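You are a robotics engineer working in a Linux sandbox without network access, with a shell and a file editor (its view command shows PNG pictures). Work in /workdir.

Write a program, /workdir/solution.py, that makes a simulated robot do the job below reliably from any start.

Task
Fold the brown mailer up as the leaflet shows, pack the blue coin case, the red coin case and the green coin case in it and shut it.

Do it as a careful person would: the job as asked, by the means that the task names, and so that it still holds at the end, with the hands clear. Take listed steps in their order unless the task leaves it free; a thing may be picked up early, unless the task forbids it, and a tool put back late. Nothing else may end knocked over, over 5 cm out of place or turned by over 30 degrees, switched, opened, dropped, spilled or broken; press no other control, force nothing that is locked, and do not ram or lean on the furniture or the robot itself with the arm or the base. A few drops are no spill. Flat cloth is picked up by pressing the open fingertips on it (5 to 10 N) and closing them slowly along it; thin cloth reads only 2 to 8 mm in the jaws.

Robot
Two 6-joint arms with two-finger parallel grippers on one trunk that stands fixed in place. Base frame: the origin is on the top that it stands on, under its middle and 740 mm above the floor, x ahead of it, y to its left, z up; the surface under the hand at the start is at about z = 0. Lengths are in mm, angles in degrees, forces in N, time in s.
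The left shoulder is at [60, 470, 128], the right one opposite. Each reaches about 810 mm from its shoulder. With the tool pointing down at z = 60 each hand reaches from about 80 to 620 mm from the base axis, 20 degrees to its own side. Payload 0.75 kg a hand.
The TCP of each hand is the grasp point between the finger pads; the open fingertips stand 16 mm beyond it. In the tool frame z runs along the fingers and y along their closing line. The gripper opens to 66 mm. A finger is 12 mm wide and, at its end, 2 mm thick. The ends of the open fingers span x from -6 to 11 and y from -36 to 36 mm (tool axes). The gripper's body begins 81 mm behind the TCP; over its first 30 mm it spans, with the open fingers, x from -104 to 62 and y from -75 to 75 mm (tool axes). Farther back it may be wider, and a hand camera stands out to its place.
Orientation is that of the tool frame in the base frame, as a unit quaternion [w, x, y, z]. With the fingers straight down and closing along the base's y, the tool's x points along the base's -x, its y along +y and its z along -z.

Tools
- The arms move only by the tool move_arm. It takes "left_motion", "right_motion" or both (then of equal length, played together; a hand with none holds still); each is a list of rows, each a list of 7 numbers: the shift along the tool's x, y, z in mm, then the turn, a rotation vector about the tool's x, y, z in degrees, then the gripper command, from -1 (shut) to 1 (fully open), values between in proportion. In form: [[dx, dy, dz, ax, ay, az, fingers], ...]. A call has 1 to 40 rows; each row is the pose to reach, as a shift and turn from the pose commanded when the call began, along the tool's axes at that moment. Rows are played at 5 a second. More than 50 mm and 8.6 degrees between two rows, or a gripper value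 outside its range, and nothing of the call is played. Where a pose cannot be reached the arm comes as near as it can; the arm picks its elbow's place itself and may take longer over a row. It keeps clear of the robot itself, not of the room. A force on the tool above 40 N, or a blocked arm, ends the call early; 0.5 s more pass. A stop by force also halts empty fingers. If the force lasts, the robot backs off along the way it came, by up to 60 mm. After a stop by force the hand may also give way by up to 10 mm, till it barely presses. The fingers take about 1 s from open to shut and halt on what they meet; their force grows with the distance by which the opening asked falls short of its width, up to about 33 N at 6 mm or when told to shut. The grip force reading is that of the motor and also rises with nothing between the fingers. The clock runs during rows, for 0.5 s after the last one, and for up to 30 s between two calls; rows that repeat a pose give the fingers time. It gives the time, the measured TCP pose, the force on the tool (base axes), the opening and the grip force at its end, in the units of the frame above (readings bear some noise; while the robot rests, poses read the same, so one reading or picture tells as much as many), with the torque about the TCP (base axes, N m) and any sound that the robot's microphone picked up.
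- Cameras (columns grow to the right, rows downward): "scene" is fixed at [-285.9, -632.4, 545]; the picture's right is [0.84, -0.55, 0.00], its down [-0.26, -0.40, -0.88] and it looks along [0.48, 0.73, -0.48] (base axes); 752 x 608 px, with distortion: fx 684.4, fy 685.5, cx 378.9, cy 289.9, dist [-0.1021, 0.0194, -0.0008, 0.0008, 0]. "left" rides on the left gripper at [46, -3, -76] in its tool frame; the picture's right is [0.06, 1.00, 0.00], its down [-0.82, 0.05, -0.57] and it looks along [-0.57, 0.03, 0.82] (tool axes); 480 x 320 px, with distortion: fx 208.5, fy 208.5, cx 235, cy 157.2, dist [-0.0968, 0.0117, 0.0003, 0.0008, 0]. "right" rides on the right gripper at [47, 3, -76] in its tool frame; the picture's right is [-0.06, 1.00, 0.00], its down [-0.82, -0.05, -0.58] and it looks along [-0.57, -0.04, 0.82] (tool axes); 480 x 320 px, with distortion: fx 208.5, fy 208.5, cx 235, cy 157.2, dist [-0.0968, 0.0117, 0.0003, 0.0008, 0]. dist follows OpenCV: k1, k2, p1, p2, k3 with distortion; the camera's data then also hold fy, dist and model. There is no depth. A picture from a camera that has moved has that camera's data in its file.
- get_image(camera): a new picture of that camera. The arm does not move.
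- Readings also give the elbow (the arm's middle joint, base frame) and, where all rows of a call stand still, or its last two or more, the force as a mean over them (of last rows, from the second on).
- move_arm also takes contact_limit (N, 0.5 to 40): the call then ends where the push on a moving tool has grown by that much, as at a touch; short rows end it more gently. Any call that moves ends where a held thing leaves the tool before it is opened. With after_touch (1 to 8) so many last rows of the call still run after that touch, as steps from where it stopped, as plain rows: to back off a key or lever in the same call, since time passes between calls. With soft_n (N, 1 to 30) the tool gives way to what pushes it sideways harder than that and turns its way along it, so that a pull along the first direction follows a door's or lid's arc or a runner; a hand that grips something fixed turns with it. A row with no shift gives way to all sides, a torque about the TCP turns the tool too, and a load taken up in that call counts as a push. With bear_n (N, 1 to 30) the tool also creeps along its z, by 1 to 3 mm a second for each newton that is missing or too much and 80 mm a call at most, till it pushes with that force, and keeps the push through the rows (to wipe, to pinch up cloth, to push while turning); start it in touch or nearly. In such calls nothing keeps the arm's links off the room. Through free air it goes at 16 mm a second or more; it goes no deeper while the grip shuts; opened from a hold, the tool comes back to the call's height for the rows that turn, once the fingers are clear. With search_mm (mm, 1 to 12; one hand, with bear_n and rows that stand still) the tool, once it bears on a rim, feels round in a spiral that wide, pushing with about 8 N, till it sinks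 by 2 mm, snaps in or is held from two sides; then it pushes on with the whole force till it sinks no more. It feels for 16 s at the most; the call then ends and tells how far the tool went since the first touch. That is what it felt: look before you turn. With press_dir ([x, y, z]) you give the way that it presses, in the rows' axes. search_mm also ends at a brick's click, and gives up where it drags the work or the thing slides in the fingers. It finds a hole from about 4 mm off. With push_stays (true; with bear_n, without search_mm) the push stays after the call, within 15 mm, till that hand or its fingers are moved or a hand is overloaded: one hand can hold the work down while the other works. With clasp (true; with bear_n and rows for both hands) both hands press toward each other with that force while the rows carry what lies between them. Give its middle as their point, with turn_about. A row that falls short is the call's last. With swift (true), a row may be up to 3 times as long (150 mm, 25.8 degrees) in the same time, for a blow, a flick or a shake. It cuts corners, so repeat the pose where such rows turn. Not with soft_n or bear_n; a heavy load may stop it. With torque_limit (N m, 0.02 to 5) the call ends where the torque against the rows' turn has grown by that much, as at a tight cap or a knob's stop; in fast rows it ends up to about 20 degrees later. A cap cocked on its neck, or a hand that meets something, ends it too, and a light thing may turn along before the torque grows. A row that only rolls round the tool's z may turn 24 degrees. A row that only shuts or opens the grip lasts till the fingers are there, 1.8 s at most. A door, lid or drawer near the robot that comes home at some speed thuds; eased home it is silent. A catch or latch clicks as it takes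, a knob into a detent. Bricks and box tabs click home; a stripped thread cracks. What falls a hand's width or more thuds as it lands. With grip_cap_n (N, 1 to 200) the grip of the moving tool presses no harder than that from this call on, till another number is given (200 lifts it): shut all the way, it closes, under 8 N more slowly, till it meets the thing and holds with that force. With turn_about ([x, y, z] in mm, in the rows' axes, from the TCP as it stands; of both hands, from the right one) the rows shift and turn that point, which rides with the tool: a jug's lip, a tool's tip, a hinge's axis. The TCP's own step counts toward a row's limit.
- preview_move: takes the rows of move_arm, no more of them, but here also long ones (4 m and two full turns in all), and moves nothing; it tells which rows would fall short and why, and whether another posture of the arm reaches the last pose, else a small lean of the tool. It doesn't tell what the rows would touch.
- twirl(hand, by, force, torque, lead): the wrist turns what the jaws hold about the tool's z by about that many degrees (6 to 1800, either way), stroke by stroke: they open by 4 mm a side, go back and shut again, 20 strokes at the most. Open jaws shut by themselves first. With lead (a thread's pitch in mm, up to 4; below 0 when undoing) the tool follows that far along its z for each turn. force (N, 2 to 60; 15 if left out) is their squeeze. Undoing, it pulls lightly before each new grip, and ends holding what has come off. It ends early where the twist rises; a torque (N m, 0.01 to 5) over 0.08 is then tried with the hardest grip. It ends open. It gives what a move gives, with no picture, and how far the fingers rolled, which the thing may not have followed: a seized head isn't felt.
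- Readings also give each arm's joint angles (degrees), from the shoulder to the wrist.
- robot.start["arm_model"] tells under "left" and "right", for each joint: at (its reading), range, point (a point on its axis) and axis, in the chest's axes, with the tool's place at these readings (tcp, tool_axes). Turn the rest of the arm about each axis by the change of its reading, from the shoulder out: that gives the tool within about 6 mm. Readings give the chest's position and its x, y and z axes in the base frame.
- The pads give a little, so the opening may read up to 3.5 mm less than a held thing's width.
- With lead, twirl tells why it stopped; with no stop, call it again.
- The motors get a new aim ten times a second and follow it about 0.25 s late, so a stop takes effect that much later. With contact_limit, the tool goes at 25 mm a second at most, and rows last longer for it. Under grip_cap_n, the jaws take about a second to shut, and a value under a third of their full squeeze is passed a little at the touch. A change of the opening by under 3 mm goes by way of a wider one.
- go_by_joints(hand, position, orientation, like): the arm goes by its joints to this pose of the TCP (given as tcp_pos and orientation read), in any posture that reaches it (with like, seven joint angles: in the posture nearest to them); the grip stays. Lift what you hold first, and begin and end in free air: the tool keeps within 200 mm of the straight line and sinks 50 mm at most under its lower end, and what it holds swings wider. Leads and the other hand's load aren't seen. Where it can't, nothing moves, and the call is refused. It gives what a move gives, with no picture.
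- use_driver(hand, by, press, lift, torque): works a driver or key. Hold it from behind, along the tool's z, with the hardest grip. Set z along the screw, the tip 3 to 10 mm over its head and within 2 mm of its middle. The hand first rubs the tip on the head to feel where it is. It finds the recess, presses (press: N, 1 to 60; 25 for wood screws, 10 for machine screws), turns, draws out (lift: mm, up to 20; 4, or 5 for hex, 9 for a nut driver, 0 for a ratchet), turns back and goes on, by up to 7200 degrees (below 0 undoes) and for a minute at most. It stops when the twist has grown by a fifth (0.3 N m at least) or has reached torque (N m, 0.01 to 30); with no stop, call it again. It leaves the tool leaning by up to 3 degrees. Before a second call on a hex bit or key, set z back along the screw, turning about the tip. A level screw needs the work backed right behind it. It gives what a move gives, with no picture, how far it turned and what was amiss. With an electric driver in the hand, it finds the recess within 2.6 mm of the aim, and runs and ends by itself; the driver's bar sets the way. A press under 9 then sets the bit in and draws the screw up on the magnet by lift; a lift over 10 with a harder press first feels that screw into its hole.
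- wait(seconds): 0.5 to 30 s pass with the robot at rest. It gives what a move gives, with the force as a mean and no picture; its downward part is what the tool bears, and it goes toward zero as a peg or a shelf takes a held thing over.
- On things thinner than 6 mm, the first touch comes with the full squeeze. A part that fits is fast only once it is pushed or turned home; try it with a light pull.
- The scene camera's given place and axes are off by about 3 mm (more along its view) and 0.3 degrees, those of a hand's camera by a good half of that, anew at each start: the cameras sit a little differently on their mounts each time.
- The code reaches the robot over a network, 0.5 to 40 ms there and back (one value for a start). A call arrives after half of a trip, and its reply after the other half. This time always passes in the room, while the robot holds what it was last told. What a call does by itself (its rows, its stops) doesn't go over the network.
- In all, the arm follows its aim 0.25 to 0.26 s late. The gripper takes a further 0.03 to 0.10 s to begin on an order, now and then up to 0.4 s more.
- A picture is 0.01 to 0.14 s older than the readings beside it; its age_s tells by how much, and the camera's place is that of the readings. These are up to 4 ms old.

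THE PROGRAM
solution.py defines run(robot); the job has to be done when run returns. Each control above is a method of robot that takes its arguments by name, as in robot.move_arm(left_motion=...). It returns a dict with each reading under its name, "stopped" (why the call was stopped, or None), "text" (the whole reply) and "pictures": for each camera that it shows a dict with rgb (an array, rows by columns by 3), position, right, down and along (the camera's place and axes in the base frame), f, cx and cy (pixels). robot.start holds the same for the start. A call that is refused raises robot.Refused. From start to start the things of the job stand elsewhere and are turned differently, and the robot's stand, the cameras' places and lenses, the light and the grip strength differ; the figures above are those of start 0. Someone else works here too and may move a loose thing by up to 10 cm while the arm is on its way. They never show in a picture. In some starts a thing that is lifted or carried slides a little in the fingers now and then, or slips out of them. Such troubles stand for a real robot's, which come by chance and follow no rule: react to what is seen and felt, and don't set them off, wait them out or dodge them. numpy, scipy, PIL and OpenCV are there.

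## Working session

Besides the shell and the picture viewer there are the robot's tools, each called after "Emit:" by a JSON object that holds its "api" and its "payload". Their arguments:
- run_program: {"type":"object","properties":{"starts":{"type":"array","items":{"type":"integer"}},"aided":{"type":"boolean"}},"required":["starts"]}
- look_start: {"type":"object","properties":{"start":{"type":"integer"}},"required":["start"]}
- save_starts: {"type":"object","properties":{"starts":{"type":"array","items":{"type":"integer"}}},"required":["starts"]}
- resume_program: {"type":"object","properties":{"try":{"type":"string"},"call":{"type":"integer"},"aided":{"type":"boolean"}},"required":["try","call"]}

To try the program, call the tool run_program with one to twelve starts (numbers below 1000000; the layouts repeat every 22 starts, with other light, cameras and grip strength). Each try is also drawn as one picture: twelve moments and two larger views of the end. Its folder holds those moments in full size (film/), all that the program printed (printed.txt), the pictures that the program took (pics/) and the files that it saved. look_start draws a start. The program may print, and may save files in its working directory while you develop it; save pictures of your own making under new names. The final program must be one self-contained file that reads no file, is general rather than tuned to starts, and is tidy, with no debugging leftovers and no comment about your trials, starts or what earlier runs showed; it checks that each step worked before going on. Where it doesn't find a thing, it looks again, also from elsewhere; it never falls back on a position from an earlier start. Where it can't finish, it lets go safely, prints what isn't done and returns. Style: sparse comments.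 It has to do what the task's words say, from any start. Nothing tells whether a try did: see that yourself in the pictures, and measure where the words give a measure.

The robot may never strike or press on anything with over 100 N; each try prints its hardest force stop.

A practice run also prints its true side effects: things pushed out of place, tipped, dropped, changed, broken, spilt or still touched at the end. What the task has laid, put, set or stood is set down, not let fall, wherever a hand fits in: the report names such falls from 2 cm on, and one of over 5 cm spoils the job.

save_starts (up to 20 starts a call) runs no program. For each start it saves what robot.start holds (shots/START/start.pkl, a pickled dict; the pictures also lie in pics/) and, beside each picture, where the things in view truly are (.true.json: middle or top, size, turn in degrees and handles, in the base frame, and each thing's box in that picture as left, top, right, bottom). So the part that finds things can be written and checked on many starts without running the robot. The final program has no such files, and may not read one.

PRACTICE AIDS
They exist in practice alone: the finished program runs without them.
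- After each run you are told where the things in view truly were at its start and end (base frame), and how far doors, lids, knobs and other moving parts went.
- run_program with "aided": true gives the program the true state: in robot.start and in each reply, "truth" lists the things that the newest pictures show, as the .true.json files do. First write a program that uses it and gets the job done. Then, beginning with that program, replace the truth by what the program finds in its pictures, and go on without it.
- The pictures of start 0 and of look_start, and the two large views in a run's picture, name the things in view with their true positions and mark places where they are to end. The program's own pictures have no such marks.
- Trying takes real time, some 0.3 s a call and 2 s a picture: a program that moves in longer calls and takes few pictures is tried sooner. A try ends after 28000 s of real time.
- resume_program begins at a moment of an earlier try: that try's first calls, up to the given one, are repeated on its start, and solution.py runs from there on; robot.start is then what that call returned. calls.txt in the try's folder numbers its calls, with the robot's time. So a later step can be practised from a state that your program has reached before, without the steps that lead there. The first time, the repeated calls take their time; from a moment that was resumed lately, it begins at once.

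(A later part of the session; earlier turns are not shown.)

```bash
cd /workdir && ls && wc -l src/*.py && cat mk.py && cat src/kin.py src/cam.py src/box.py
```

```text
__pycache__
all.sh
an1.py
an10.py
an2.py
an3.py
an4.py
an5.py
an6.py
an7.py
an8.py
an9.py
d1.py
d10.py
d11.py
d12.py
d13.py
d14.py
d15.py
d2.py
d3.py
d4.py
d5.py
d6.py
d7.py
d8.py
d9.py
data.py
des1.py
des2.py
des3.py
dump.py
fake.py
fitsag.py
fitsag2.py
fitsag3.py
fitsag4.py
geo.py
geo1.py
last
last.sh
mk.py
mk.sh
mont.py
opt.py
pics
runs
s1.py
s2.py
s3.py
s4.py
s5.py
s6.py
sheet.py
shots
sol_aided_v1.py
solution.py
src
src_v1
start0
t1.py
t2.py
t3.py
t4.py
t5.py
t6.py
t7.py
te.py
tv.py
v
zoom.py
  198 src/arm.py
  167 src/arm_old.py
   46 src/box.py
   34 src/cam.py
   86 src/dev.py
   42 src/e1.py
   32 src/e2.py
   19 src/e3.py
   29 src/e4.py
   36 src/e5.py
   15 src/e6.py
   33 src/e7.py
   19 src/e8.py
  261 src/eye.py
   48 src/find.py
  568 src/job.py
  195 src/job_pry.py
   76 src/kin.py
    6 src/par.py
   13 src/paths.py
 1923 total
#!/usr/bin/env python3
"""mk.py [snap=RUN/STEP[:AS]] [until=STEP] [out=FILE]"""
import sys,pickle,py_compile,time
a=dict(x.split('=') for x in sys.argv[1:])
parts=a.get('parts','kin,cam,box,arm,job,dev').split(',')
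src=''.join(open(f'/workdir/src/{p}.py').read() for p in parts)
S=None
if 'snap' in a:
    run,step=a['snap'].split('/'); step,_,name=step.partition(':')
    import glob; d=glob.glob(f'/workdir/runs/{run}*')[0]
    S=pickle.load(open(f'{d}/snap_{step}.pkl','rb')); S=(name or S[0],S[1],S[2]); print('resume',d.split('/')[-1],'call',S[1])
src+=f'\nSNAP = {S!r}\nUNTIL = {a.get("until")!r}\n'
out=a.get('out','/workdir/solution.py'); open(out,'w').write(src); py_compile.compile(out,doraise=True); print(time.strftime('%T'))
import numpy as np
from scipy.spatial.transform import Rotation as Rot
from scipy.ndimage import gaussian_filter1d

def rot(axis, deg):
    axis = np.asarray(axis, float)
    return Rot.from_rotvec(axis / np.linalg.norm(axis) * np.radians(deg)).as_matrix()
def rx(d):
    c, s = np.cos(np.radians(d)), np.sin(np.radians(d))
    return np.array([[1, 0, 0], [0, c, -s], [0, s, c]])
def ry(d):
    c, s = np.cos(np.radians(d)), np.sin(np.radians(d))
    return np.array([[c, 0, s], [0, 1, 0], [-s, 0, c]])
def rz(d):
    c, s = np.cos(np.radians(d)), np.sin(np.radians(d))
    return np.array([[c, -s, 0], [s, c, 0], [0, 0, 1]])
def q2R(q): return Rot.from_quat([q[1], q[2], q[3], q[0]]).as_matrix()
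def R2q(R):
    q = Rot.from_matrix(R).as_quat()
    return [float(q[3]), float(q[0]), float(q[1]), float(q[2])]
def rvec(R): return Rot.from_matrix(R).as_rotvec(degrees=True)
def vec2R(v): return Rot.from_rotvec(v, degrees=True).as_matrix()
def cs(deg): return np.array([np.cos(np.radians(deg)), np.sin(np.radians(deg))])

SHOULDER = {'left': np.array([60., 470., 128.]), 'right': np.array([60., -470., 128.])}
SIDE = {'left': 1, 'right': -1}
UPPER, FORE, HAND, CRANK = 305.94, 300.0, 199.7, 11.31
LIMITS = np.array([[-175, 175], [-104, 70], [2, 178], [-175, 175], [-105, 126], [-175, 175]], float)

def chain(hand, q):
    """Points on the six joint axes, the axes, and the tool's pose."""
    s = SIDE[hand]
    A = rz(-s * q[0])
    p0 = SHOULDER[hand]
    elbow = p0 + A @ ry(q[1] + CRANK)[:, 2] * UPPER
    B = A @ ry(q[1] + q[2])
    wrist = elbow + B[:, 2] * FORE
    C = B @ rz(-s * q[3])
    D = C @ ry(q[4])
    R = D @ rz(-s * q[5])
    p = wrist + D[:, 2] * HAND
    axes = np.array([[0, 0, -s], A[:, 1], A[:, 1], -s * B[:, 2], C[:, 1], -s * D[:, 2]])
    return np.array([p0, p0, elbow, wrist, wrist, wrist]), axes, p, R

def fk(hand, q): return chain(hand, q)[2:]

def jacobian(hand, q):
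    pts, axes, p, _ = chain(hand, q)
    return np.vstack([np.cross(axes, p - pts).T, axes.T])

def ik(hand, p, R, like=None):
    s = SIDE[hand]
    w = np.asarray(p) - R[:, 2] * HAND - SHOULDER[hand]
    az = np.degrees(np.arctan2(w[1], w[0]))
    d = np.linalg.norm(w)
    if d > UPPER + FORE - 1: return None
    polar = np.degrees(np.arctan2(np.hypot(w[0], w[1]), w[2]))
    a = np.degrees(np.arccos(np.clip((UPPER ** 2 + d * d - FORE ** 2) / (2 * UPPER * d), -1, 1)))
    b = np.degrees(np.arccos(np.clip((FORE ** 2 + d * d - UPPER ** 2) / (2 * FORE * d), -1, 1)))
    q1 = polar - a - CRANK
    q2 = polar + b - q1
    M = (rz(az) @ ry(q1 + q2)).T @ R
    pitch = np.degrees(np.arccos(np.clip(M[2, 2], -1, 1)))
    r1 = np.degrees(np.arctan2(M[1, 2], M[0, 2]))
    r2 = np.degrees(np.arctan2(M[2, 1], -M[2, 0]))
    wrap = lambda x: (x + 180) % 360 - 180
    qs = [np.array([-s * az, q1, q2, -s * r1, pitch, -s * r2]),
          np.array([-s * az, q1, q2, wrap(-s * r1 + 180), -pitch, wrap(-s * r2 + 180)])]
    return qs[0] if like is None else min(qs, key=lambda q: np.abs(q - like).sum())

def joints(reading, hand): return np.array(reading[hand + '_joint angles'])[[0, 1, 3, 4, 5, 6]]

def read_joints(reading, hand):
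    q = joints(reading, hand)
    fine = ik(hand, np.array(reading[hand + '_tcp_pos']), q2R(reading[hand + '_orientation']), q)
    return q if fine is None or np.abs(fine - q).max() > 1.5 else fine
import copy
import cv2

class Cam:
    """A picture with its lens; C holds the camera's right, down and along as columns."""
    def __init__(self, pic):
        self.rgb = np.asarray(pic['rgb'])
        self.p = np.array(pic['position'], float)
        u, _, vt = np.linalg.svd(np.array([pic['right'], pic['down'], pic['along']], float).T)
        self.C = u @ vt
        self.f = np.array([pic['f'], pic.get('fy', pic['f'])], float)
        self.c = np.array([pic['cx'], pic['cy']], float)
        self.dist = np.array(pic.get('dist', [0] * 5), float)
        self.h, self.w = self.rgb.shape[:2]

    def project(self, X, p=None, C=None):
        Y = (np.asarray(X, float) - (self.p if p is None else p)) @ (self.C if C is None else C)
        z = np.maximum(Y[..., 2], 1e-3)
        x, y = np.clip(Y[..., 0] / z, -2.2, 2.2), np.clip(Y[..., 1] / z, -2.2, 2.2)
        k1, k2, p1, p2, k3 = self.dist
        r = x * x + y * y
        g = 1 + r * (k1 + r * (k2 + r * k3))
        uv = np.stack([x * g + 2 * p1 * x * y + p2 * (r + 2 * x * x), y * g + p1 * (r + 2 * y * y) + 2 * p2 * x * y], -1)
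        return np.where(((Y[..., 2] > 5) & (r < 4))[..., None], uv * self.f + self.c, -1e3)

    def rays(self, uv):
        K = np.array([[self.f[0], 0, self.c[0]], [0, self.f[1], self.c[1]], [0, 0, 1]])
        crit = (cv2.TERM_CRITERIA_COUNT, 20, 0)
        xy = cv2.undistortPointsIter(np.asarray(uv, float).reshape(-1, 1, 2), K, self.dist, None, None, crit)[:, 0]
        return np.c_[xy, np.ones(len(xy))] @ self.C.T

    def on_plane(self, uv, z):
        d = self.rays(uv)
        return self.p + d * ((z - self.p[2]) / d[:, 2])[:, None]

def both(half): return half + [(u, -v) for u, v in half[::-1]]

def blank():
    """Each panel's parent, a point on its crease, the way out from it, and its outline, all on the flat blank.
    u runs toward the lid and v to the left of that."""
    notch = [(-112.3, 10), (-105, 7), (-102, 0.01)]
    panels = {
        'base': (None, None, None, both([(-55.5, 93.4), (55.5, 93.4)])),
        'front': ('base', (-55.5, 0), (-1, 0), both([(-55.5, 89.8), (-112.3, 89.8)] + notch)),
        'back': ('base', (55.5, 0), (1, 0), both([(55.5, 89.8), (113.4, 89.8)])),
        'lid': ('back', (113.4, 0), (1, 0), both([(113.4, 82), (221.1, 82)])),
        'tuck': ('lid', (221.1, 0), (1, 0), both([(221.1, 76.5), (255, 76.5), (266.5, 71.5), (272, 60)]))}
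    for s in (1, -1):
        def add(name, parent, v, outline):
            panels[name, s] = (parent, (0, s * v), (0, s), [(a, s * b) for a, b in outline])
        ear = [(58.5, 89.8), (58.5, 137.7), (62, 141.2), (94, 141.2), (109, 116), (111, 89.8)]
        add('back ear', 'back', 89.8, ear)
        add('front ear', 'front', 89.8, [(-a, b) for a, b in ear])
        add('outer', 'base', 93.4, [(-56.8, 93.4), (-56.8, 151.2), (56.8, 151.2), (56.8, 93.4)])
        add('top', ('outer', s), 151.2, [(-52.5, 151.2), (-52.5, 158.2), (52.5, 158.2), (52.5, 151.2)])
        add('inner', ('top', s), 158.2, [(-52.5, 158.2), (-50.5, 214), (-39, 214), (-38, 216.6), (-20, 216.6), (-19, 214),
                                         (19, 214), (20, 216.6), (38, 216.6), (39, 214), (50.5, 214), (52.5, 158.2)])
        add('wing', 'lid', 82, [(117, 82), (117.5, 90), (120, 96), (129.5, 108), (146, 120), (162.5, 132.3), (197.6, 132.3), (216, 82)])
    return panels

PANELS = blank()
CARD = 3.
SLOTS = [[(a * u, b * v) for u, v in ((17, 84.5), (41, 84.5), (41, 88.5), (17, 88.5))] for a in (1, -1) for b in (1, -1)]

def fold(angles):
    """For each panel, the turn and shift that take it from the flat blank to its place at these angles."""
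    out = {}
    for name, (parent, at, way, _) in PANELS.items():
        if parent is None:
            out[name] = np.eye(3), np.zeros(3)
            continue
        A, t = out[parent]
        h = np.array([*at, CARD / 2])
        R = rot([way[1], -way[0], 0], angles.get(name, 0))
        out[name] = A @ R, t + A @ (h - R @ h)
    return out

def held(cam, lu=0, lv=0):
    """A hand that points down with its camera toward this bearing, then leans its wrist toward +u and +v."""
    return vec2R([-lv, lu, 0]) @ rz(cam) @ np.diag([1., -1, -1])
```

```bash
cd /workdir && cat src/par.py src/eye.py src/find.py
```

```text
HANDS = ('left', 'right')
ZERO_SPREAD = np.array([.8, .5, .7, 1.6, 1.3, 2.8])
PLAY_SPREAD = np.array([.1, .07, .13, .12, .2, .15])
TRUST, CLUTTER = .3, .25
FINGER = np.array([[-18, -1, -38], [-5, -1, 16], [10, -1, 16], [10, 2, 16], [18, 24, -36]])

NAMES = list(PANELS)
BOX, SCENE = np.arange(6), np.arange(6, 12)
ZERO, PLAY, MOUNT = ({hand: np.arange(6) + 12 + 18 * i + 6 * k for i, hand in enumerate(HANDS)} for k in range(3))
ANGLE = {name: 48 + i for i, name in enumerate(NAMES[1:])}
SIZE = 48 + len(ANGLE)

def lineage(name): return [] if name == 'base' else [name] + lineage(PANELS[name][0])

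def edge_points():
    """Points along the blank's cuts and creases: panel, place, direction, outward normal, and whether it is a crease."""
    creases = [(n, np.array(at), np.array(way)) for n, (_, at, way, _) in PANELS.items() if n != 'base']
    def inside(name, p): return cv2.pointPolygonTest(np.array(PANELS[name][3], np.float32), (float(p[0]), float(p[1])), False) > 0
    rows = []
    for i, (name, (parent, *_, outline)) in enumerate(PANELS.items()):
        for loop in [outline] + SLOTS * (name == 'base'):
            loop = np.array(loop, float)
            for a, b in zip(loop, np.roll(loop, -1, 0)):
                length = np.linalg.norm(b - a)
                if length < 7: continue
                t = (b - a) / length
                out = np.array([t[1], -t[0]])
                hole = len(loop) == 4 and np.ptp(loop[:, 1]) < 5
                out = -out if (cv2.pointPolygonTest(np.float32(loop), tuple(map(float, (a + b) / 2 + out)), False) > 0) != hole else out
                for s in np.arange(2.5, length - 2, 2.5):
                    p = a + t * s
                    across = [n for n in NAMES if inside(n, p + .4 * out) and not hole]
                    if across in ([], [parent]): rows.append((i, *p, *t, *out, bool(across)))
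    rows = np.array(rows, float)
    flat = lambda xy, z=0.: np.c_[xy, np.full(len(xy), z)]
    return rows[:, 0].astype(int), flat(rows[:, 1:3], CARD / 2), flat(rows[:, 3:5]), flat(rows[:, 5:7]), rows[:, 7] > 0

EDGES = edge_points()
MOVES = np.array([[n in lineage(name) for n in ANGLE] for name in NAMES])
SHEET = np.full((880, 880), -1, np.int16)
for i, name in enumerate(NAMES):
    cv2.fillPoly(SHEET, [np.int32(np.round((np.array(PANELS[name][3]) + [140, 220]) * 2))], i)

def visible_edges(angles, eye):
    """The edges that an eye at this place in the box's frame can see: panel, place, direction, and whether it is a mere line."""
    panel, point, along, out, crease = EDGES
    F = fold(angles)
    A, t = (np.array([F[n][k] for n in NAMES]) for k in (0, 1))
    turn = lambda v: np.einsum('nij,nj->ni', A[panel], v)
    point, along, out, up = turn(point) + t[panel], turn(along), turn(out), A[panel][:, :, 2]
    parent = np.array([NAMES.index(PANELS[n][0] or n) for n in NAMES])[panel]
    up2 = np.where(crease[:, None], A[parent][:, :, 2], up)
    facing = lambda v: (v * (eye - point)).sum(1) / np.linalg.norm(eye - point, axis=1)
    middle = (up + up2) / np.linalg.norm(up + up2, axis=1, keepdims=True)
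    half = (middle * up).sum(1)
    parts = []
    for s in (1, -1):
        a, b = facing(s * up) > 0, facing(np.where(crease[:, None], s * up2, out)) > 0
        show = np.where(crease & ((s > 0) | (half > .97)), a & b, a | b)
        spot = point + s * middle * CARD / 2 / (np.maximum(half, .5) if s > 0 else np.ones_like(half))[:, None]
        parts.append([v[show] for v in (panel, parent * crease + panel * ~crease, spot, along, crease & (half > .97))])
    panel, other, point, along, line = map(np.concatenate, zip(*parts))
    clear = point[:, 2] > -12
    for i in range(len(NAMES)):
        e, q = (eye - t[i]) @ A[i], (point - t[i]) @ A[i]
        for z in (.2, CARD - .2):
            with np.errstate(all='ignore'):
                k = (z - q[:, 2]) / (e[2] - q[:, 2])
            k = np.where((k > 0) & (k < 1), k, 0)
            cell = np.clip(np.round((q[:, :2] + k[:, None] * (e - q)[:, :2] + [140, 220]) * 2), 0, 879).astype(int)
            clear &= ~((k > 0) & (SHEET[cell[:, 1], cell[:, 0]] == i) & (panel != i) & (other != i))
    return panel[clear], point[clear], along[clear], line[clear]

class Shot:
    """A picture, with the readings that belong to it and the mask of what the robot hides."""
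    def __init__(self, name, picture, reading):
        self.name, self.cam = name, Cam(picture)
        rgb = cv2.GaussianBlur(self.cam.rgb.astype(np.float32), (0, 0), .8)
        r, g, b = np.moveaxis(np.log(rgb + 12), 2, 0)
        self.tone = np.dstack([(r + g + b) / 3, 1.6 * (r - b), 2.5 * (g - (r + b) / 2)])
        dark = (rgb.max(2) < 48) | ((r - b < .2) & (np.abs(r - g) < .12) & (rgb.max(2) < 130))
        block, fingers = np.ones((7, 7) if name in HANDS else (5, 5)), np.zeros(dark.shape, np.uint8)
        if name in HANDS:
            p, R = np.array(reading[name + '_tcp_pos']), q2R(reading[name + '_orientation'])
            self.q = read_joints(reading, name)
            self.mount = R.T @ (self.cam.p - p), R.T @ self.cam.C
            for s in (1, -1):
                uv = self.cam.project((FINGER + [0, reading[name + '_finger_gap'] / 2, 0]) * [1, s, 1], *self.mount)
                cv2.fillPoly(fingers, [np.int32(np.r_[uv, [[240 + 900 * s, uv[-1, 1] + 20], [240 + 900 * s, 900], [2 * uv[0, 0] - uv[1, 0], 900]]])], 1)
        self.unhidden, self.free = (cv2.erode(1 - hidden, block, borderValue=0).astype(np.float32)
                                    for hidden in (fingers, fingers | cv2.morphologyEx(dark.astype(np.uint8), cv2.MORPH_OPEN, block)))

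    def peaks(self, uv, along, line, width, reach):
        """For each point, where up to five likely edges cross its normal, and how clear they are."""
        normal = along[:, ::-1] * [1, -1]
        off = np.arange(-reach - 8, reach + 8.1, .5 if reach < 12 else 1)
        step = off[1] - off[0]
        grid = uv[:, None, None] + normal[:, None, None] * off[:, None, None] + along[:, None, None] * np.arange(-6, 7, 2)[:, None]
        gx, gy = np.moveaxis(grid.reshape(len(uv), -1, 2).astype(np.float32), 2, 0)
        strip = cv2.remap(self.tone, gx, gy, cv2.INTER_LINEAR, borderMode=cv2.BORDER_REPLICATE).reshape(*grid.shape[:3], 3).mean(2)
        free = cv2.remap(self.free, gx, gy, cv2.INTER_NEAREST).reshape(grid.shape[:3]).min(2)
        step_edge = np.linalg.norm(gaussian_filter1d(strip, .8 / step, 1, order=1), axis=2) / step
        valley = [gaussian_filter1d(strip[..., 0], s / step, 1, order=2) * (s / step) ** 2 for s in (1.6, 3.2)]
        strength = np.where(line[:, None], np.where((width > 1.5)[:, None], valley[1], valley[0]) / .007, step_edge / .016)
        a, b, c = strength[:, :-2], strength[:, 1:-1], strength[:, 2:]
        worth = np.where((b > a) & (b >= c) & (b > 0) & (np.abs(off[1:-1]) <= reach), b * b / (b * b + 1) + .15 * np.tanh(b / 6), 0) * free[:, 1:-1]
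        top = np.argsort(-worth, 1)[:, :5]
        pick = lambda v: np.take_along_axis(v, top, 1)
        return off[1:-1][top] + step * pick((a - c) / np.minimum(2 * (a - 2 * b + c), -1e-6)), pick(worth)

    def edginess(self, level):
        """For twelve directions, how clear an edge runs through each pixel."""
        slopes = [cv2.Sobel(self.tone, -1, *d) / 8 for d in ((1, 0), (0, 1))]
        for c, s in cs(np.arange(0, 180, 15)).T:
            stroke = cv2.line(np.zeros((13, 13), np.float32), *[(int(round(6 + k * c)), int(round(6 + k * s))) for k in (-6, 6)], 1)
            power = (cv2.filter2D(slopes[1] * c - slopes[0] * s, -1, stroke / stroke.sum()) ** 2).sum(2)
            yield power / (power + level ** 2)

def scan(cam, maps, point, along, middle, yaw, steps, turns):
    """Scores an outline on a picture's edge maps at a grid of places. Gives score, x, y and yaw, the best first."""
    maps = np.pad(maps, ((0, 0), (1, 1), (1, 1)))
    shifts = np.array([(middle[0] + a, middle[1] + b, 0) for a in steps for b in steps])
    found = []
    for turn in yaw + turns:
        X = shifts[:, None] + point @ rz(turn).T
        uv = cam.project(X)
        d = cam.project(X + along @ rz(turn).T) - uv
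        cell = np.clip(np.round(uv + 1), 0, [cam.w + 1, cam.h + 1]).astype(int)
        score = maps[np.round(np.arctan2(d[..., 1], d[..., 0]) * 12 / np.pi).astype(int) % 12, cell[..., 1], cell[..., 0]].mean(1)
        found += [(score[i], *shifts[i, :2], turn) for i in np.argsort(-score)[:12]]
    return np.array(sorted(found, reverse=True))

def twists(axes, points):
    return np.c_[np.cross(points, axes), axes] * np.pi / 180

def free_twists(axes, point):
    return np.r_[np.c_[axes, np.zeros((3, 3))], twists(axes, point)]

class Tracker:
    """A Kalman filter over the box's pose, its creases' angles, and the errors of the arms and cameras."""
    def __init__(self):
        self.x, self.P = np.zeros(SIZE), np.zeros((SIZE, SIZE))
        self.rng = np.random.default_rng(0)
        self.doubt(SCENE, [3, 3, 4, .3, .3, .3])
        for hand in HANDS:
            self.doubt(ZERO[hand], ZERO_SPREAD)
            self.doubt(PLAY[hand], PLAY_SPREAD)
            self.doubt(MOUNT[hand], [1.2, 1.2, 1.8, .2, .2, .2])

    def doubt(self, index, spread): self.P[index, index] += np.square(spread)

    def expect(self, index, value, spread):
        self.x[index], self.P[index], self.P[:, index] = value, 0, 0
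        self.doubt(index, spread)

    def spread(self, index): return np.sqrt(self.P[index, index])

    @staticmethod
    def box(x): return x[:3], vec2R([x[3], x[4], 0]) @ rz(x[5])

    @staticmethod
    def angles(x): return {name: x[i] for name, i in ANGLE.items()}

    def camera(self, shot, x):
        """The camera's pose, and how each part of the state moves it."""
        moves = np.zeros((SIZE, 6))
        if shot.name in HANDS:
            hand, index = shot.name, MOUNT[shot.name]
            points, axes, p, R = chain(hand, shot.q + x[ZERO[hand]] + x[PLAY[hand]])
            moves[ZERO[hand]] = moves[PLAY[hand]] = twists(axes, points)
            p, C = p + R @ shot.mount[0], R @ shot.mount[1]
        else:
            index, p, C = SCENE, shot.cam.p, shot.cam.C
        moves[index] = free_twists(C.T, p)
        return p + C @ x[index[:3]], C @ vec2R(x[index[3:]]), moves

    def edges(self, shot, x):
        """Evenly spread points of the box's outline in a picture, and how the state shifts them across it."""
        p, C, moves = self.camera(shot, x)
        origin, B = self.box(x)
        panel, point, along, line = visible_edges(self.angles(x), (p - origin) @ B)
        point, along = point @ B.T + origin, along @ B.T
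        uv = shot.cam.project(point, p, C)
        along = shot.cam.project(point + along, p, C) - uv
        size = np.linalg.norm(along, axis=1)
        cell = np.clip(uv, 0, [shot.cam.w - 1, shot.cam.h - 1]).astype(int)
        good = (shot.free[cell[:, 1], cell[:, 0]] > 0) & (size > .12) & (size < 9)
        good &= np.diff(np.floor(np.cumsum(2.5 * size * good) / 10), prepend=0) > 0
        panel, point, uv, line, along = panel[good], point[good], uv[good], line[good], (along / (size[:, None] + 1e-9))[good]
        normal = along[:, ::-1] * [1, -1]
        pull = np.stack([((shot.cam.project(point + e, p, C) - uv) * normal).sum(1) for e in np.eye(3) * .1], 1) * 10
        moves = -moves
        moves[BOX] = free_twists(np.eye(3), origin)
        F = fold(self.angles(x))
        for name, i in ANGLE.items():
            parent, at, way, _ = PANELS[name]
            A, t = F[parent]
            moves[i] = twists((B @ A @ [way[1], -way[0], 0])[None], B @ (A @ [*at, CARD / 2] + t) + origin)
        J = np.c_[pull, np.cross(point, pull)] @ moves.T
        J[:, 48:] *= MOVES[panel]
        return panel, uv, along, line, np.linalg.norm(pull, axis=1), J

    def match(self, J, at, worth, noise, mean, root, tries):
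        """The change of state that best lays the outline on the edges found, with each point's weight."""
        U, S, V = np.linalg.svd(J @ root, full_matrices=False)
        keep = max(3, (S > .7).sum())
        A, basis, base = U[:, :keep] * S[:keep], root @ V[:keep].T, J @ mean
        wide = np.linalg.norm(A, axis=1)
        def shares(z, sigma):
            return worth * np.exp(-.5 * ((at - (base + z @ A.T)[..., None]) / sigma[:, None]) ** 2) * (noise / sigma)[:, None] ** .5
        def score(z, sigma): return TRUST * np.log1p(shares(z, sigma).sum(2) / CLUTTER).sum(1) - .5 * (z * z).sum(1)
        if tries:
            z = self.rng.normal(size=(tries, keep)) * np.where(np.arange(keep) < 7, 1.15, .3) * self.rng.uniform(.3, 1, (tries, 1)) ** .5
            z = z[np.argsort(-score(z, np.hypot(noise, .22 * wide)))[:40]]
            ladder = np.hypot(noise, np.geomspace(.3, .02, 12)[:, None] * wide)
        else:
            z = (V[:keep] @ np.linalg.lstsq(root, -mean, rcond=1e-6)[0])[None]
            ladder = noise * np.geomspace(1.8, 1, 6)[:, None]
        for sigma in ladder:
            share = shares(z, sigma)
            share /= share.sum(2, keepdims=True) + CLUTTER
            weight = TRUST * share.sum(2) / sigma ** 2
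            H = np.swapaxes(weight[..., None] * A, 1, 2) @ A + np.eye(keep)
            z = np.linalg.solve(H, ((TRUST * (share * (at - base[:, None])).sum(2) / sigma ** 2) @ A)[..., None])[..., 0]
        scores = score(z, noise)
        best = np.argmax(scores)
        return mean + basis @ z[best], share[best].sum(1), scores[best]

    def placed(self, shot):
        """The picture's camera, put where it most likely stood."""
        cam = copy.copy(shot.cam)
        cam.p, cam.C, _ = self.camera(shot, self.x)
        return cam

    def search(self, shot, reach, turn):
        """The likeliest places of the box within this reach and turn of the supposed one."""
        cam, (origin, B) = self.placed(shot), self.box(self.x)
        _, point, along, _ = visible_edges(self.angles(self.x), (cam.p - origin) @ B)
        point, along = (v[::max(1, len(v) // 130)] for v in (point, along))
        middle, maps = point.mean(0) * [1, 1, 0], []
        for edge in shot.edginess(.016):
            near = cv2.dilate(edge * shot.free, cv2.getStructuringElement(cv2.MORPH_ELLIPSE, (7, 7))) * shot.free
            maps.append((near - cv2.blur(near, (45, 45)) / (cv2.blur(shot.free, (45, 45)) + 1e-3)) * shot.free)
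        places = []
        for _, *place in scan(cam, maps, point - middle, along, origin + B @ middle, self.x[5], np.arange(-reach, reach + 1, 6.), np.arange(-turn, turn + 1, 3.)):
            if len(places) < 5 and all((np.abs(np.subtract(place, other)) > [13, 13, 7]).any() for other in places): places.append(place)
        return [np.r_[place[:2] - (rz(place[2]) @ middle)[:2], place[2]] for place in places]

    def fit(self, shots, start=None):
        """Fits the state to pictures. Gives the state, its covariance, and for each outline point its panel and how well it matched."""
        x = self.x.copy() if start is None else start.copy()
        w, V = np.linalg.eigh(self.P)
        root = V[:, w > 1e-7] * np.sqrt(w[w > 1e-7])
        for tries in (1200, 500, 0, 0) if start is None else (0, 0):
            parts = []
            for shot in shots:
                panel, uv, along, line, width, J = self.edges(shot, x)
                if len(uv) < 3: continue
                reach = np.clip(np.percentile(2.6 * np.linalg.norm(J @ root, axis=1) + np.abs(J @ (self.x - x)), 85), 6, 40) if tries else 6
                parts.append((panel, J, *shot.peaks(uv, along, line, width, int(reach)), np.hypot(.75, .45 * width)))
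            if not parts: return self.x, self.P, np.zeros(0, int), np.zeros(0)
            panel, J, at, worth, noise = map(np.concatenate, zip(*parts))
            change, share, self.score = self.match(J, at, worth, noise, self.x - x, root, tries)
            x += change
        A = J @ root * np.sqrt(TRUST * share)[:, None] / noise[:, None]
        return x, root @ np.linalg.solve(A.T @ A + np.eye(A.shape[1]), root.T), panel, share

CASES = {'blue': (84, 46), 'red': (60, 44), 'green': (44, 44)}
CASE_HEIGHT = 16

def coloured(rgb, colour):
    r, g, b = np.moveaxis(cv2.GaussianBlur(rgb.astype(np.float32), (0, 0), .7) + 6, 2, 0)
    if colour == 'blue': return (b > 1.03 * r) & (b > 1.05 * g)
    if colour == 'green': return (g > r) & (g > 1.13 * b)
    return (r > 1.45 * g) & (g - b < .27 * (r - g))

def sample(cam, image, points):
    uv = cam.project(points).astype(np.float32)
    return cv2.remap(image.astype(np.float32), uv[..., 0], uv[..., 1], cv2.INTER_LINEAR)

def colour_spots(cam, mask, z):
    """Places on a level plane where a patch of colour about as large as a coin case lies."""
    grid = np.stack([*np.meshgrid(np.arange(-90, 460, 3.), np.arange(-480, 400, 3.)), np.full((294, 184), z)], 2)
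    plan, r = sample(cam, mask, grid), 3 * np.hypot(*np.mgrid[-22:23, -22:23])
    disc, ring = r < 27, (r > 54) & (r < 66)
    lump = cv2.filter2D(plan, -1, disc / disc.sum() - 2.5 * ring / ring.sum())
    top = (lump == cv2.dilate(lump, np.ones((19, 19)))) & (lump > .05)
    return grid[top][np.argsort(-lump[top])[:3], :2]

def case_outline(colour, floor, view):
    """Points and directions along the edges of a case that show to an eye in this direction."""
    half, parts = np.array(CASES[colour]) / 2, []
    for out in cs(np.arange(0, 360, 90)).T:
        along = np.array([-out[1], out[0]])
        for z in [CASE_HEIGHT] + [0] * bool(view[:2] @ out > .15 * view[2]):
            parts += [[*(out + t * along) * half, floor + z, *along, 0] for t in np.linspace(-.8, .8, 9)]
    return np.split(np.array(parts), 2, 1)

def find_case(shot, cam, colour, floor, near=None):
    """The place and bearing of a coin case, and how well its edges and its colour match."""
    masks = {c: coloured(cam.rgb, c) * shot.unhidden for c in CASES}
    maps = np.array([np.where(shot.unhidden > 0, edge, .3) for edge in shot.edginess(.06)])
    fits = []
    for spot in colour_spots(cam, masks[colour], floor + 12) if near is None else [near[:2]]:
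        turns = np.arange(0, 360, 30.) if near is None else near[2] + np.array([0.])
        def scanned(place, steps, turns):
            outline = case_outline(colour, floor, (cam.p - [*place[:2], floor]) @ rz(place[2]))
            return scan(cam, maps, *outline, place, place[2], steps, turns)[0]
        best = max((scanned([*spot, yaw], np.arange(-22, 23, 2.), np.arange(-12, 15, 6.)) for yaw in turns[:6]), key=lambda f: f[0])
        score, *place = scanned(best[1:], np.arange(-3, 3.1, .5), np.arange(-5, 5.1, 1))
        top = np.stack([*np.meshgrid(*[np.linspace(-k, k, 20) / 2 for k in CASES[colour]]), np.full((20, 20), floor + 10)], 2)
        shares = {c: sample(cam, masks[c], top @ rz(place[2]).T + [*place[:2], 0]).mean() for c in CASES}
        fits.append((score, shares.pop(colour) - max(shares.values()), np.array(place)))
    return max(fits, key=lambda f: f[0] + min(f[1], .2), default=(0, 0, None))
```

```bash
cd /workdir && cat src/arm.py src/dev.py
```

```text
HANDS = ('left', 'right')
FRICTION = np.array([.18, .45, .52, .16, .19, .2])
COMPLY = np.array([.25, .14, .16, .23, .23, .5])
SAG = np.array([[0, 0, 0, 0], [-.98, -.87, -.15, -.26], [0, -.3, -.14, .4], [0, 0, -.92, -.16], [0, 0, -.39, -.19], [0, 0, 0, .85]])
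TIP = np.array([2.5, 0, 16])

class Stuck(Exception):
    pass

def levers(hand, q):
    pts, axes, p, R = chain(hand, q)
    links = np.array([pts[2] - pts[1], pts[3] - pts[2], p - pts[3], R[:, 0] * 100])
    return axes @ np.cross(links, [0, 0, -1]).T / 300

def jaw(gap): return float(np.clip(gap / 33 - 1, -1, 1))

class Arm:
    """A pose is x, y, z of the point between the fingertips, the three angles of held(), the opening and the force
    that the tips are to exert. The soft joints are led ahead of their aim by their sag, their friction and that force."""

    def __init__(self, rig, hand):
        self.rig, self.hand = rig, hand
        self.shift, self.offset = np.zeros(3), np.zeros(6)
        self.lean, self.bias = np.zeros(6), np.zeros(6)
        self.aim = np.r_[np.zeros(6), 66., 0, 0, 0]
        self.resync()

    def resync(self):
        self.cmd, self.q_aim = self.tcp, self.q
        self.aim = np.r_[self.pose, self.aim[6], 0, 0, 0]

    @property
    def tcp(self):
        r = self.rig.last
        return np.array(r[self.hand + '_tcp_pos']), q2R(r[self.hand + '_orientation'])

    @property
    def q(self):
        q = joints(self.rig.last, self.hand)
        fine = ik(self.hand, *self.tcp, q)
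        return q if fine is None or np.abs(fine - q).max() > 1.5 else fine

    @property
    def pose(self):
        p, R = fk(self.hand, self.q + self.offset)
        w = -R[:, 2]
        lean = w[:2] / max(np.hypot(*w[:2]), 1e-9) * np.degrees(np.arccos(np.clip(w[2], -1, 1)))
        x = vec2R([-lean[1], lean[0], 0]).T @ R[:, 0]
        mid = 100 * SIDE[self.hand]
        cam = (np.degrees(np.arctan2(x[1], x[0])) - mid + 180) % 360 - 180 + mid
        return np.r_[p + R @ TIP + self.shift, cam, lean]

    @property
    def gap(self): return self.rig.last[self.hand + '_finger_gap']

    @property
    def force(self): return np.array(self.rig.last[self.hand + '_ft_force'])

    @property
    def miss(self): return self.pose[:3] - self.aim[:3]

    def solve(self, x, like):
        R = held(*x[3:6])
        q = ik(self.hand, x[:3] - R @ TIP - self.shift, R, like)
        if q is None or (q < LIMITS[:, 0] + 2).any() or (q > LIMITS[:, 1] - 2).any():
            raise Stuck(f'the {self.hand} arm cannot reach {np.round(x[:6])}')
        return q - self.offset

    def led(self, q, load=(0, 0, 0)):
        push = COMPLY * (load @ jacobian(self.hand, q)[:3]) / 1000
        lever = levers(self.hand, q)
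        friction = FRICTION + [0, .56 * abs(lever[1] @ [1, .7, .3, 0]), 0, 0, 0, 0]
        return fk(self.hand, q + (SAG * lever).sum(1) + friction * self.lean + self.bias + push)

    def swing(self, x):
        """Goes by the joints, which also ties later rows to a known commanded pose."""
        q = self.solve(x, self.q_aim)
        self.lean, self.bias = np.clip((q - self.q_aim) / .15, -1, 1), np.zeros(6)
        p, R = self.led(q)
        self.rig.last = self.rig.robot.go_by_joints(hand=self.hand, position=p.tolist(), orientation=R2q(R), like=np.insert(q, 2, 0).tolist())
        self.cmd, self.q_aim, self.aim = (p, R), q, np.r_[x[:6], self.aim[6], 0, 0, 0]

    def route(self, poses, step=12., turn=6., ease=False):
        """Rows of even pace from the present aim through these poses."""
        way = np.array([self.aim, *poses], float)
        d = np.diff(way, axis=0)
        spin = [np.linalg.norm(rvec(held(*a[3:6]).T @ held(*(a[3:6] + e[3:6] / 8)))) * 8 for a, e in zip(way, d)]
        cost = np.max([np.linalg.norm(d[:, :3], axis=1) / step, np.array(spin) / turn, np.abs(d[:, 6]) / 16], 0)
        s = np.r_[0, np.cumsum(cost + 1e-6)]
        pace = np.ones(max(1, int(np.ceil(s[-1] - 1e-3))))
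        if ease: pace = np.r_[.4, pace, .35]
        return list(np.array([np.interp(np.cumsum(pace) / pace.sum() * s[-1], s, c) for c in way.T]).T)

    def commands(self, rows, steady=False):
        qs = [self.q_aim]
        for x in rows:
            qs.append(self.solve(x, qs[-1]))
        out = []
        for q, x in zip(qs[1:], rows):
            if not steady: self.lean = np.clip(self.lean + (q - self.q_aim) / .15, -1, 1)
            self.bias = self.bias * np.exp(-np.abs(q - self.q_aim).max() / 25)
            self.q_aim, self.aim = q, np.array(x, float)
            out.append((*self.led(q, x[7:]), jaw(x[6])))
        return out

    def follow(self, poses, step=12., turn=6., **kw):
        return self.rig.play({self: self.route(poses, step, turn)}, **kw)

    def travel(self, *poses): return self.rig.travel({self: poses})

    def moved(self, dx=0., dy=0., dz=0., gap=None):
        x = self.aim.copy()
        x[:3] += dx, dy, dz
        if gap is not None: x[6] = gap
        return x

    def settle(self, within=1., tries=3):
        for _ in range(tries):
            if np.linalg.norm(self.miss) < within: break
            err = self.q_aim - self.q
            for j in np.flatnonzero(np.abs(err) > .05):
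                if np.sign(err[j]) * self.lean[j] > .6:
                    self.bias[j] += err[j] * .9
                else:
                    self.lean[j] = np.sign(err[j]) * .65
            self.rig.play({self: [self.aim]})

    def level(self, z):
        """The tips are known to be at this height now."""
        dz = z - self.pose[2]
        self.shift[2] += dz
        self.aim[2] += dz

    def touch(self, z, force=8., step=1.5):
        """Sinks until the tips bear on a surface that lies at this height."""
        while self.force[2] < force:
            if self.aim[2] < z - 22: raise Stuck(f'the {self.hand} hand found nothing to touch')
            self.follow([self.moved(dz=-step)])
        self.level(z)

    def press(self, z, force):
        """Comes down on a surface at this height and goes on pressing on it."""
        self.touch(z, 7.)
        self.bear(z, force)

    def bear(self, z, force):
        x = np.r_[self.aim[:2], z, self.aim[3:9], -force]
        self.q_aim = self.solve(x, self.q_aim)
        self.follow([x])

    def give(self, way):
        """Millimetres that the tips yield to each newton along this way."""
        J = jacobian(self.hand, self.q_aim)
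        lever = way @ (J[:3] + np.cross(J[3:].T, held(*self.aim[3:6]) @ TIP).T)
        return (COMPLY * lever ** 2).sum() * np.pi / 180e3

    def unload(self, dz=8.):
        x = self.moved()
        x[2], x[7:] = max(x[2], self.pose[2]) + dz, 0
        return x

class Rig:
    def __init__(self, robot):
        self.robot, self.last = robot, robot.start
        self.left, self.right = Arm(self, 'left'), Arm(self, 'right')

    def travel(self, ways):
        return self.play({arm: arm.route(poses, 42, 13, True) for arm, poses in ways.items()}, swift=True)

    def play(self, rows, steady=False, **kw):
        longest = (140, 25) if kw.get('swift') else (48, 8.4)
        cmds = {arm: self.even(arm.cmd, arm.commands(r, steady), *longest) for arm, r in rows.items()}
        n = max(map(len, cmds.values()))
        heard = ''
        for i in range(0, n, 40):
            args = {}
            for arm, c in cmds.items():
                part = (c + [c[-1]] * (n - len(c)))[i:i + 40]
                p0, R0 = arm.cmd
                args[arm.hand + '_motion'] = [[*map(float, R0.T @ (p - p0)), *map(float, rvec(R0.T @ R)), g] for p, R, g in part]
                arm.cmd = part[-1][:2]
            self.last = self.robot.move_arm(**args, **kw)
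            heard += self.last['text']
            if self.last['stopped'] or 'out of reach' in self.last['text']:
                for arm in cmds: arm.resync()
                raise Stuck(str(self.last['stopped'] or 'out of reach'))
        return heard

    @staticmethod
    def even(a, cmds, step, turn):
        out = []
        for b in cmds:
            d, w = b[0] - a[0], rvec(a[1].T @ b[1])
            n = max(1, int(np.ceil(max(np.linalg.norm(d) / step, np.linalg.norm(w) / turn))))
            out += [(a[0] + d * k / n, a[1] @ vec2R(w * k / n), b[2]) for k in range(1, n + 1)]
            a = b
        return out

import pickle, base64, traceback
np.set_printoptions(precision=1, suppress=True, linewidth=200)
def nm(k): return k.replace('right ', 'R').replace('left ', 'L').replace(' wall', '').replace('wall ', '').replace(' flap', '').replace('lid wing', 'wing')
class Spy:
    def __init__(self, robot):
        self._r = robot; self.start = robot.start; self.Refused = robot.Refused
        self.log = [('start', {}, robot.start)]; self.n = 0; self.t = robot.start.get('t')
        self.out = open('notes.txt', 'w'); self.marks = []
    def __getattr__(self, name):
        f = getattr(self._r, name)
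        def g(**kw):
            r = f(**kw); self.n += 1; self.t = r.get('t') or self.t
            self.log.append((name, kw, r))
            for l in r['text'].split('\n'):
                if not l.startswith(('left_', 'right_', 't:', 'chest', 'taken')) and 'joints allow' not in l and l.strip() and not l.startswith('truth'): self.say('   #', self.n, l[:200])
            return r
        return g
    def say(self, *a):
        print(*a, file=self.out, flush=True)
    def save(self):
        pickle.dump(self.log, open('log.pkl', 'wb')); pickle.dump(self.marks, open('marks.pkl', 'wb'))
    def state(self, cams=('scene',), tag=''):
        seen = {}
        for c in cams:
            r = self.get_image(camera=c)
            for t in r.get('truth') or []: seen[t['name'].replace('brown mailer ', '')] = t
        m = seen.get('brown mailer', {})
        self.say(f'[{self.n}] {tag} t={self.t}', m.get('centre'), m.get('yaw'), m.get('tilt'), ' '.join(f"{nm(k)}={t['now']}" for k, t in sorted(seen.items()) if 'now' in t and abs(t['now']) > .7))
        for k, t in seen.items():
            if 'cloth' in k and tag[:5] in ('start', 'drawn', 'lid f'): self.say('       cloth', t['centre'], [c[:2] for c in t.get('own_corners', [])], t.get('corners'))
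        return seen
CASES = {'blue': (214, -195, 12, 118), 'red': (137, -232, 12, 110), 'green': (60, -268, 12, 121)}
def dev_look(self, tag, *arms, keep=False, scene=None):
    spy = self.robot
    if not hasattr(self, 'cases'): self.cases = dict(CASES)
    if type(spy._r).__name__ == 'Fake': return spy._r.look(self, tag)
    seen = spy.state([a.hand for a in arms] + ['scene'] * bool(scene or not arms), tag)
    spy.marks.append((spy.n, tag, self.place.copy(), dict(self.angles)))
    B = rz(self.place[2])
    for a in (self.left, self.right):
        if a.aim[2] < 170 or a in arms: spy.say('      ', a.hand[0], 'tip', B.T @ (a.pose[:3] - [*self.place[:2], 0]), 'miss', B.T @ a.miss, 'F', B.T @ a.force, 'gap', a.gap, 'shift', a.shift)
    m = seen.get('brown mailer')
    if m and not keep:
        from_ = self.place.copy(); self.place = np.array([*m['centre'][:2], (m['yaw'] + 90 + 180) % 360 - 180], float)
        if np.abs(self.place - from_).max() < 1.1: self.place = from_
    if not keep or 'ear held' in tag or 'ear down' in tag:
        for k, n in (('back', 'back wall'), ('lid', 'lid')):
            if n in seen and 'back' in self.angles: self.angles[k] = seen[n]['now']
    self.seen = seen
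    if not hasattr(self, 'cases'): self.cases = dict(CASES)
    for c in CASES:
        t = seen.get(c + ' coin case')
        if t and 'yaw' in t:
            self.cases[c] = (*t['centre'], t['yaw'])
            if c in tag or tag in ('over box', 'down', 'let go', 'packed') or 'closing' in tag: spy.say('      ', c, t['centre'], 'box', B.T @ (np.array(t['centre']) - [*self.place[:2], 0]), t['yaw'], t['tilt'], 'R', self.right.pose)
Job.look = dev_look
def dev_need(self, name, least):
    if hasattr(self, 'seen') and name in self.seen and self.seen[name]['now'] < least: raise Stuck(name + ' did not fold')
Job.need = dev_need
def snap(job):
    d = {k: v for k, v in job.__dict__.items() if k not in ('robot', 'rig', 'left', 'right')}
    d['arms'] = {a.hand: {k: v for k, v in a.__dict__.items() if k != 'rig'} for a in (job.left, job.right)}
    d['last'] = {k: v for k, v in job.rig.last.items() if k != 'pictures'}
    return pickle.dumps(d)
def run(robot):
    spy = Spy(robot); job = Job(spy); steps = list(Job.STEPS)
    job.left.shift[:] = [0, 0, -2]; job.right.shift[:] = [2, 0, -4]
    job.left.resync(); job.right.resync()
    if SNAP:
        d = pickle.loads(base64.b64decode(SNAP[2])); spy.n = SNAP[1]; steps = steps[steps.index(SNAP[0]):]
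        for h, a in d.pop('arms').items(): getattr(job, h).__dict__.update(a)
        job.rig.last = d.pop('last'); job.__dict__.update(d)
    try:
        for s in steps:
            open(f'snap_{s}.pkl', 'wb').write(pickle.dumps((s, spy.n, base64.b64encode(snap(job)).decode())))
            spy.say('==', s, spy.n, spy.t)
            if s == UNTIL: break
            getattr(job, s)()
        else: open('snap_end.pkl', 'wb').write(pickle.dumps(('end', spy.n, base64.b64encode(snap(job)).decode()))); spy.say('== end', spy.n, spy.t)
    except Exception:
        spy.say(traceback.format_exc()); print('ERROR')
        try: job.look('error', job.left, job.right)
        except Exception: pass
    spy.save()
    return job
```

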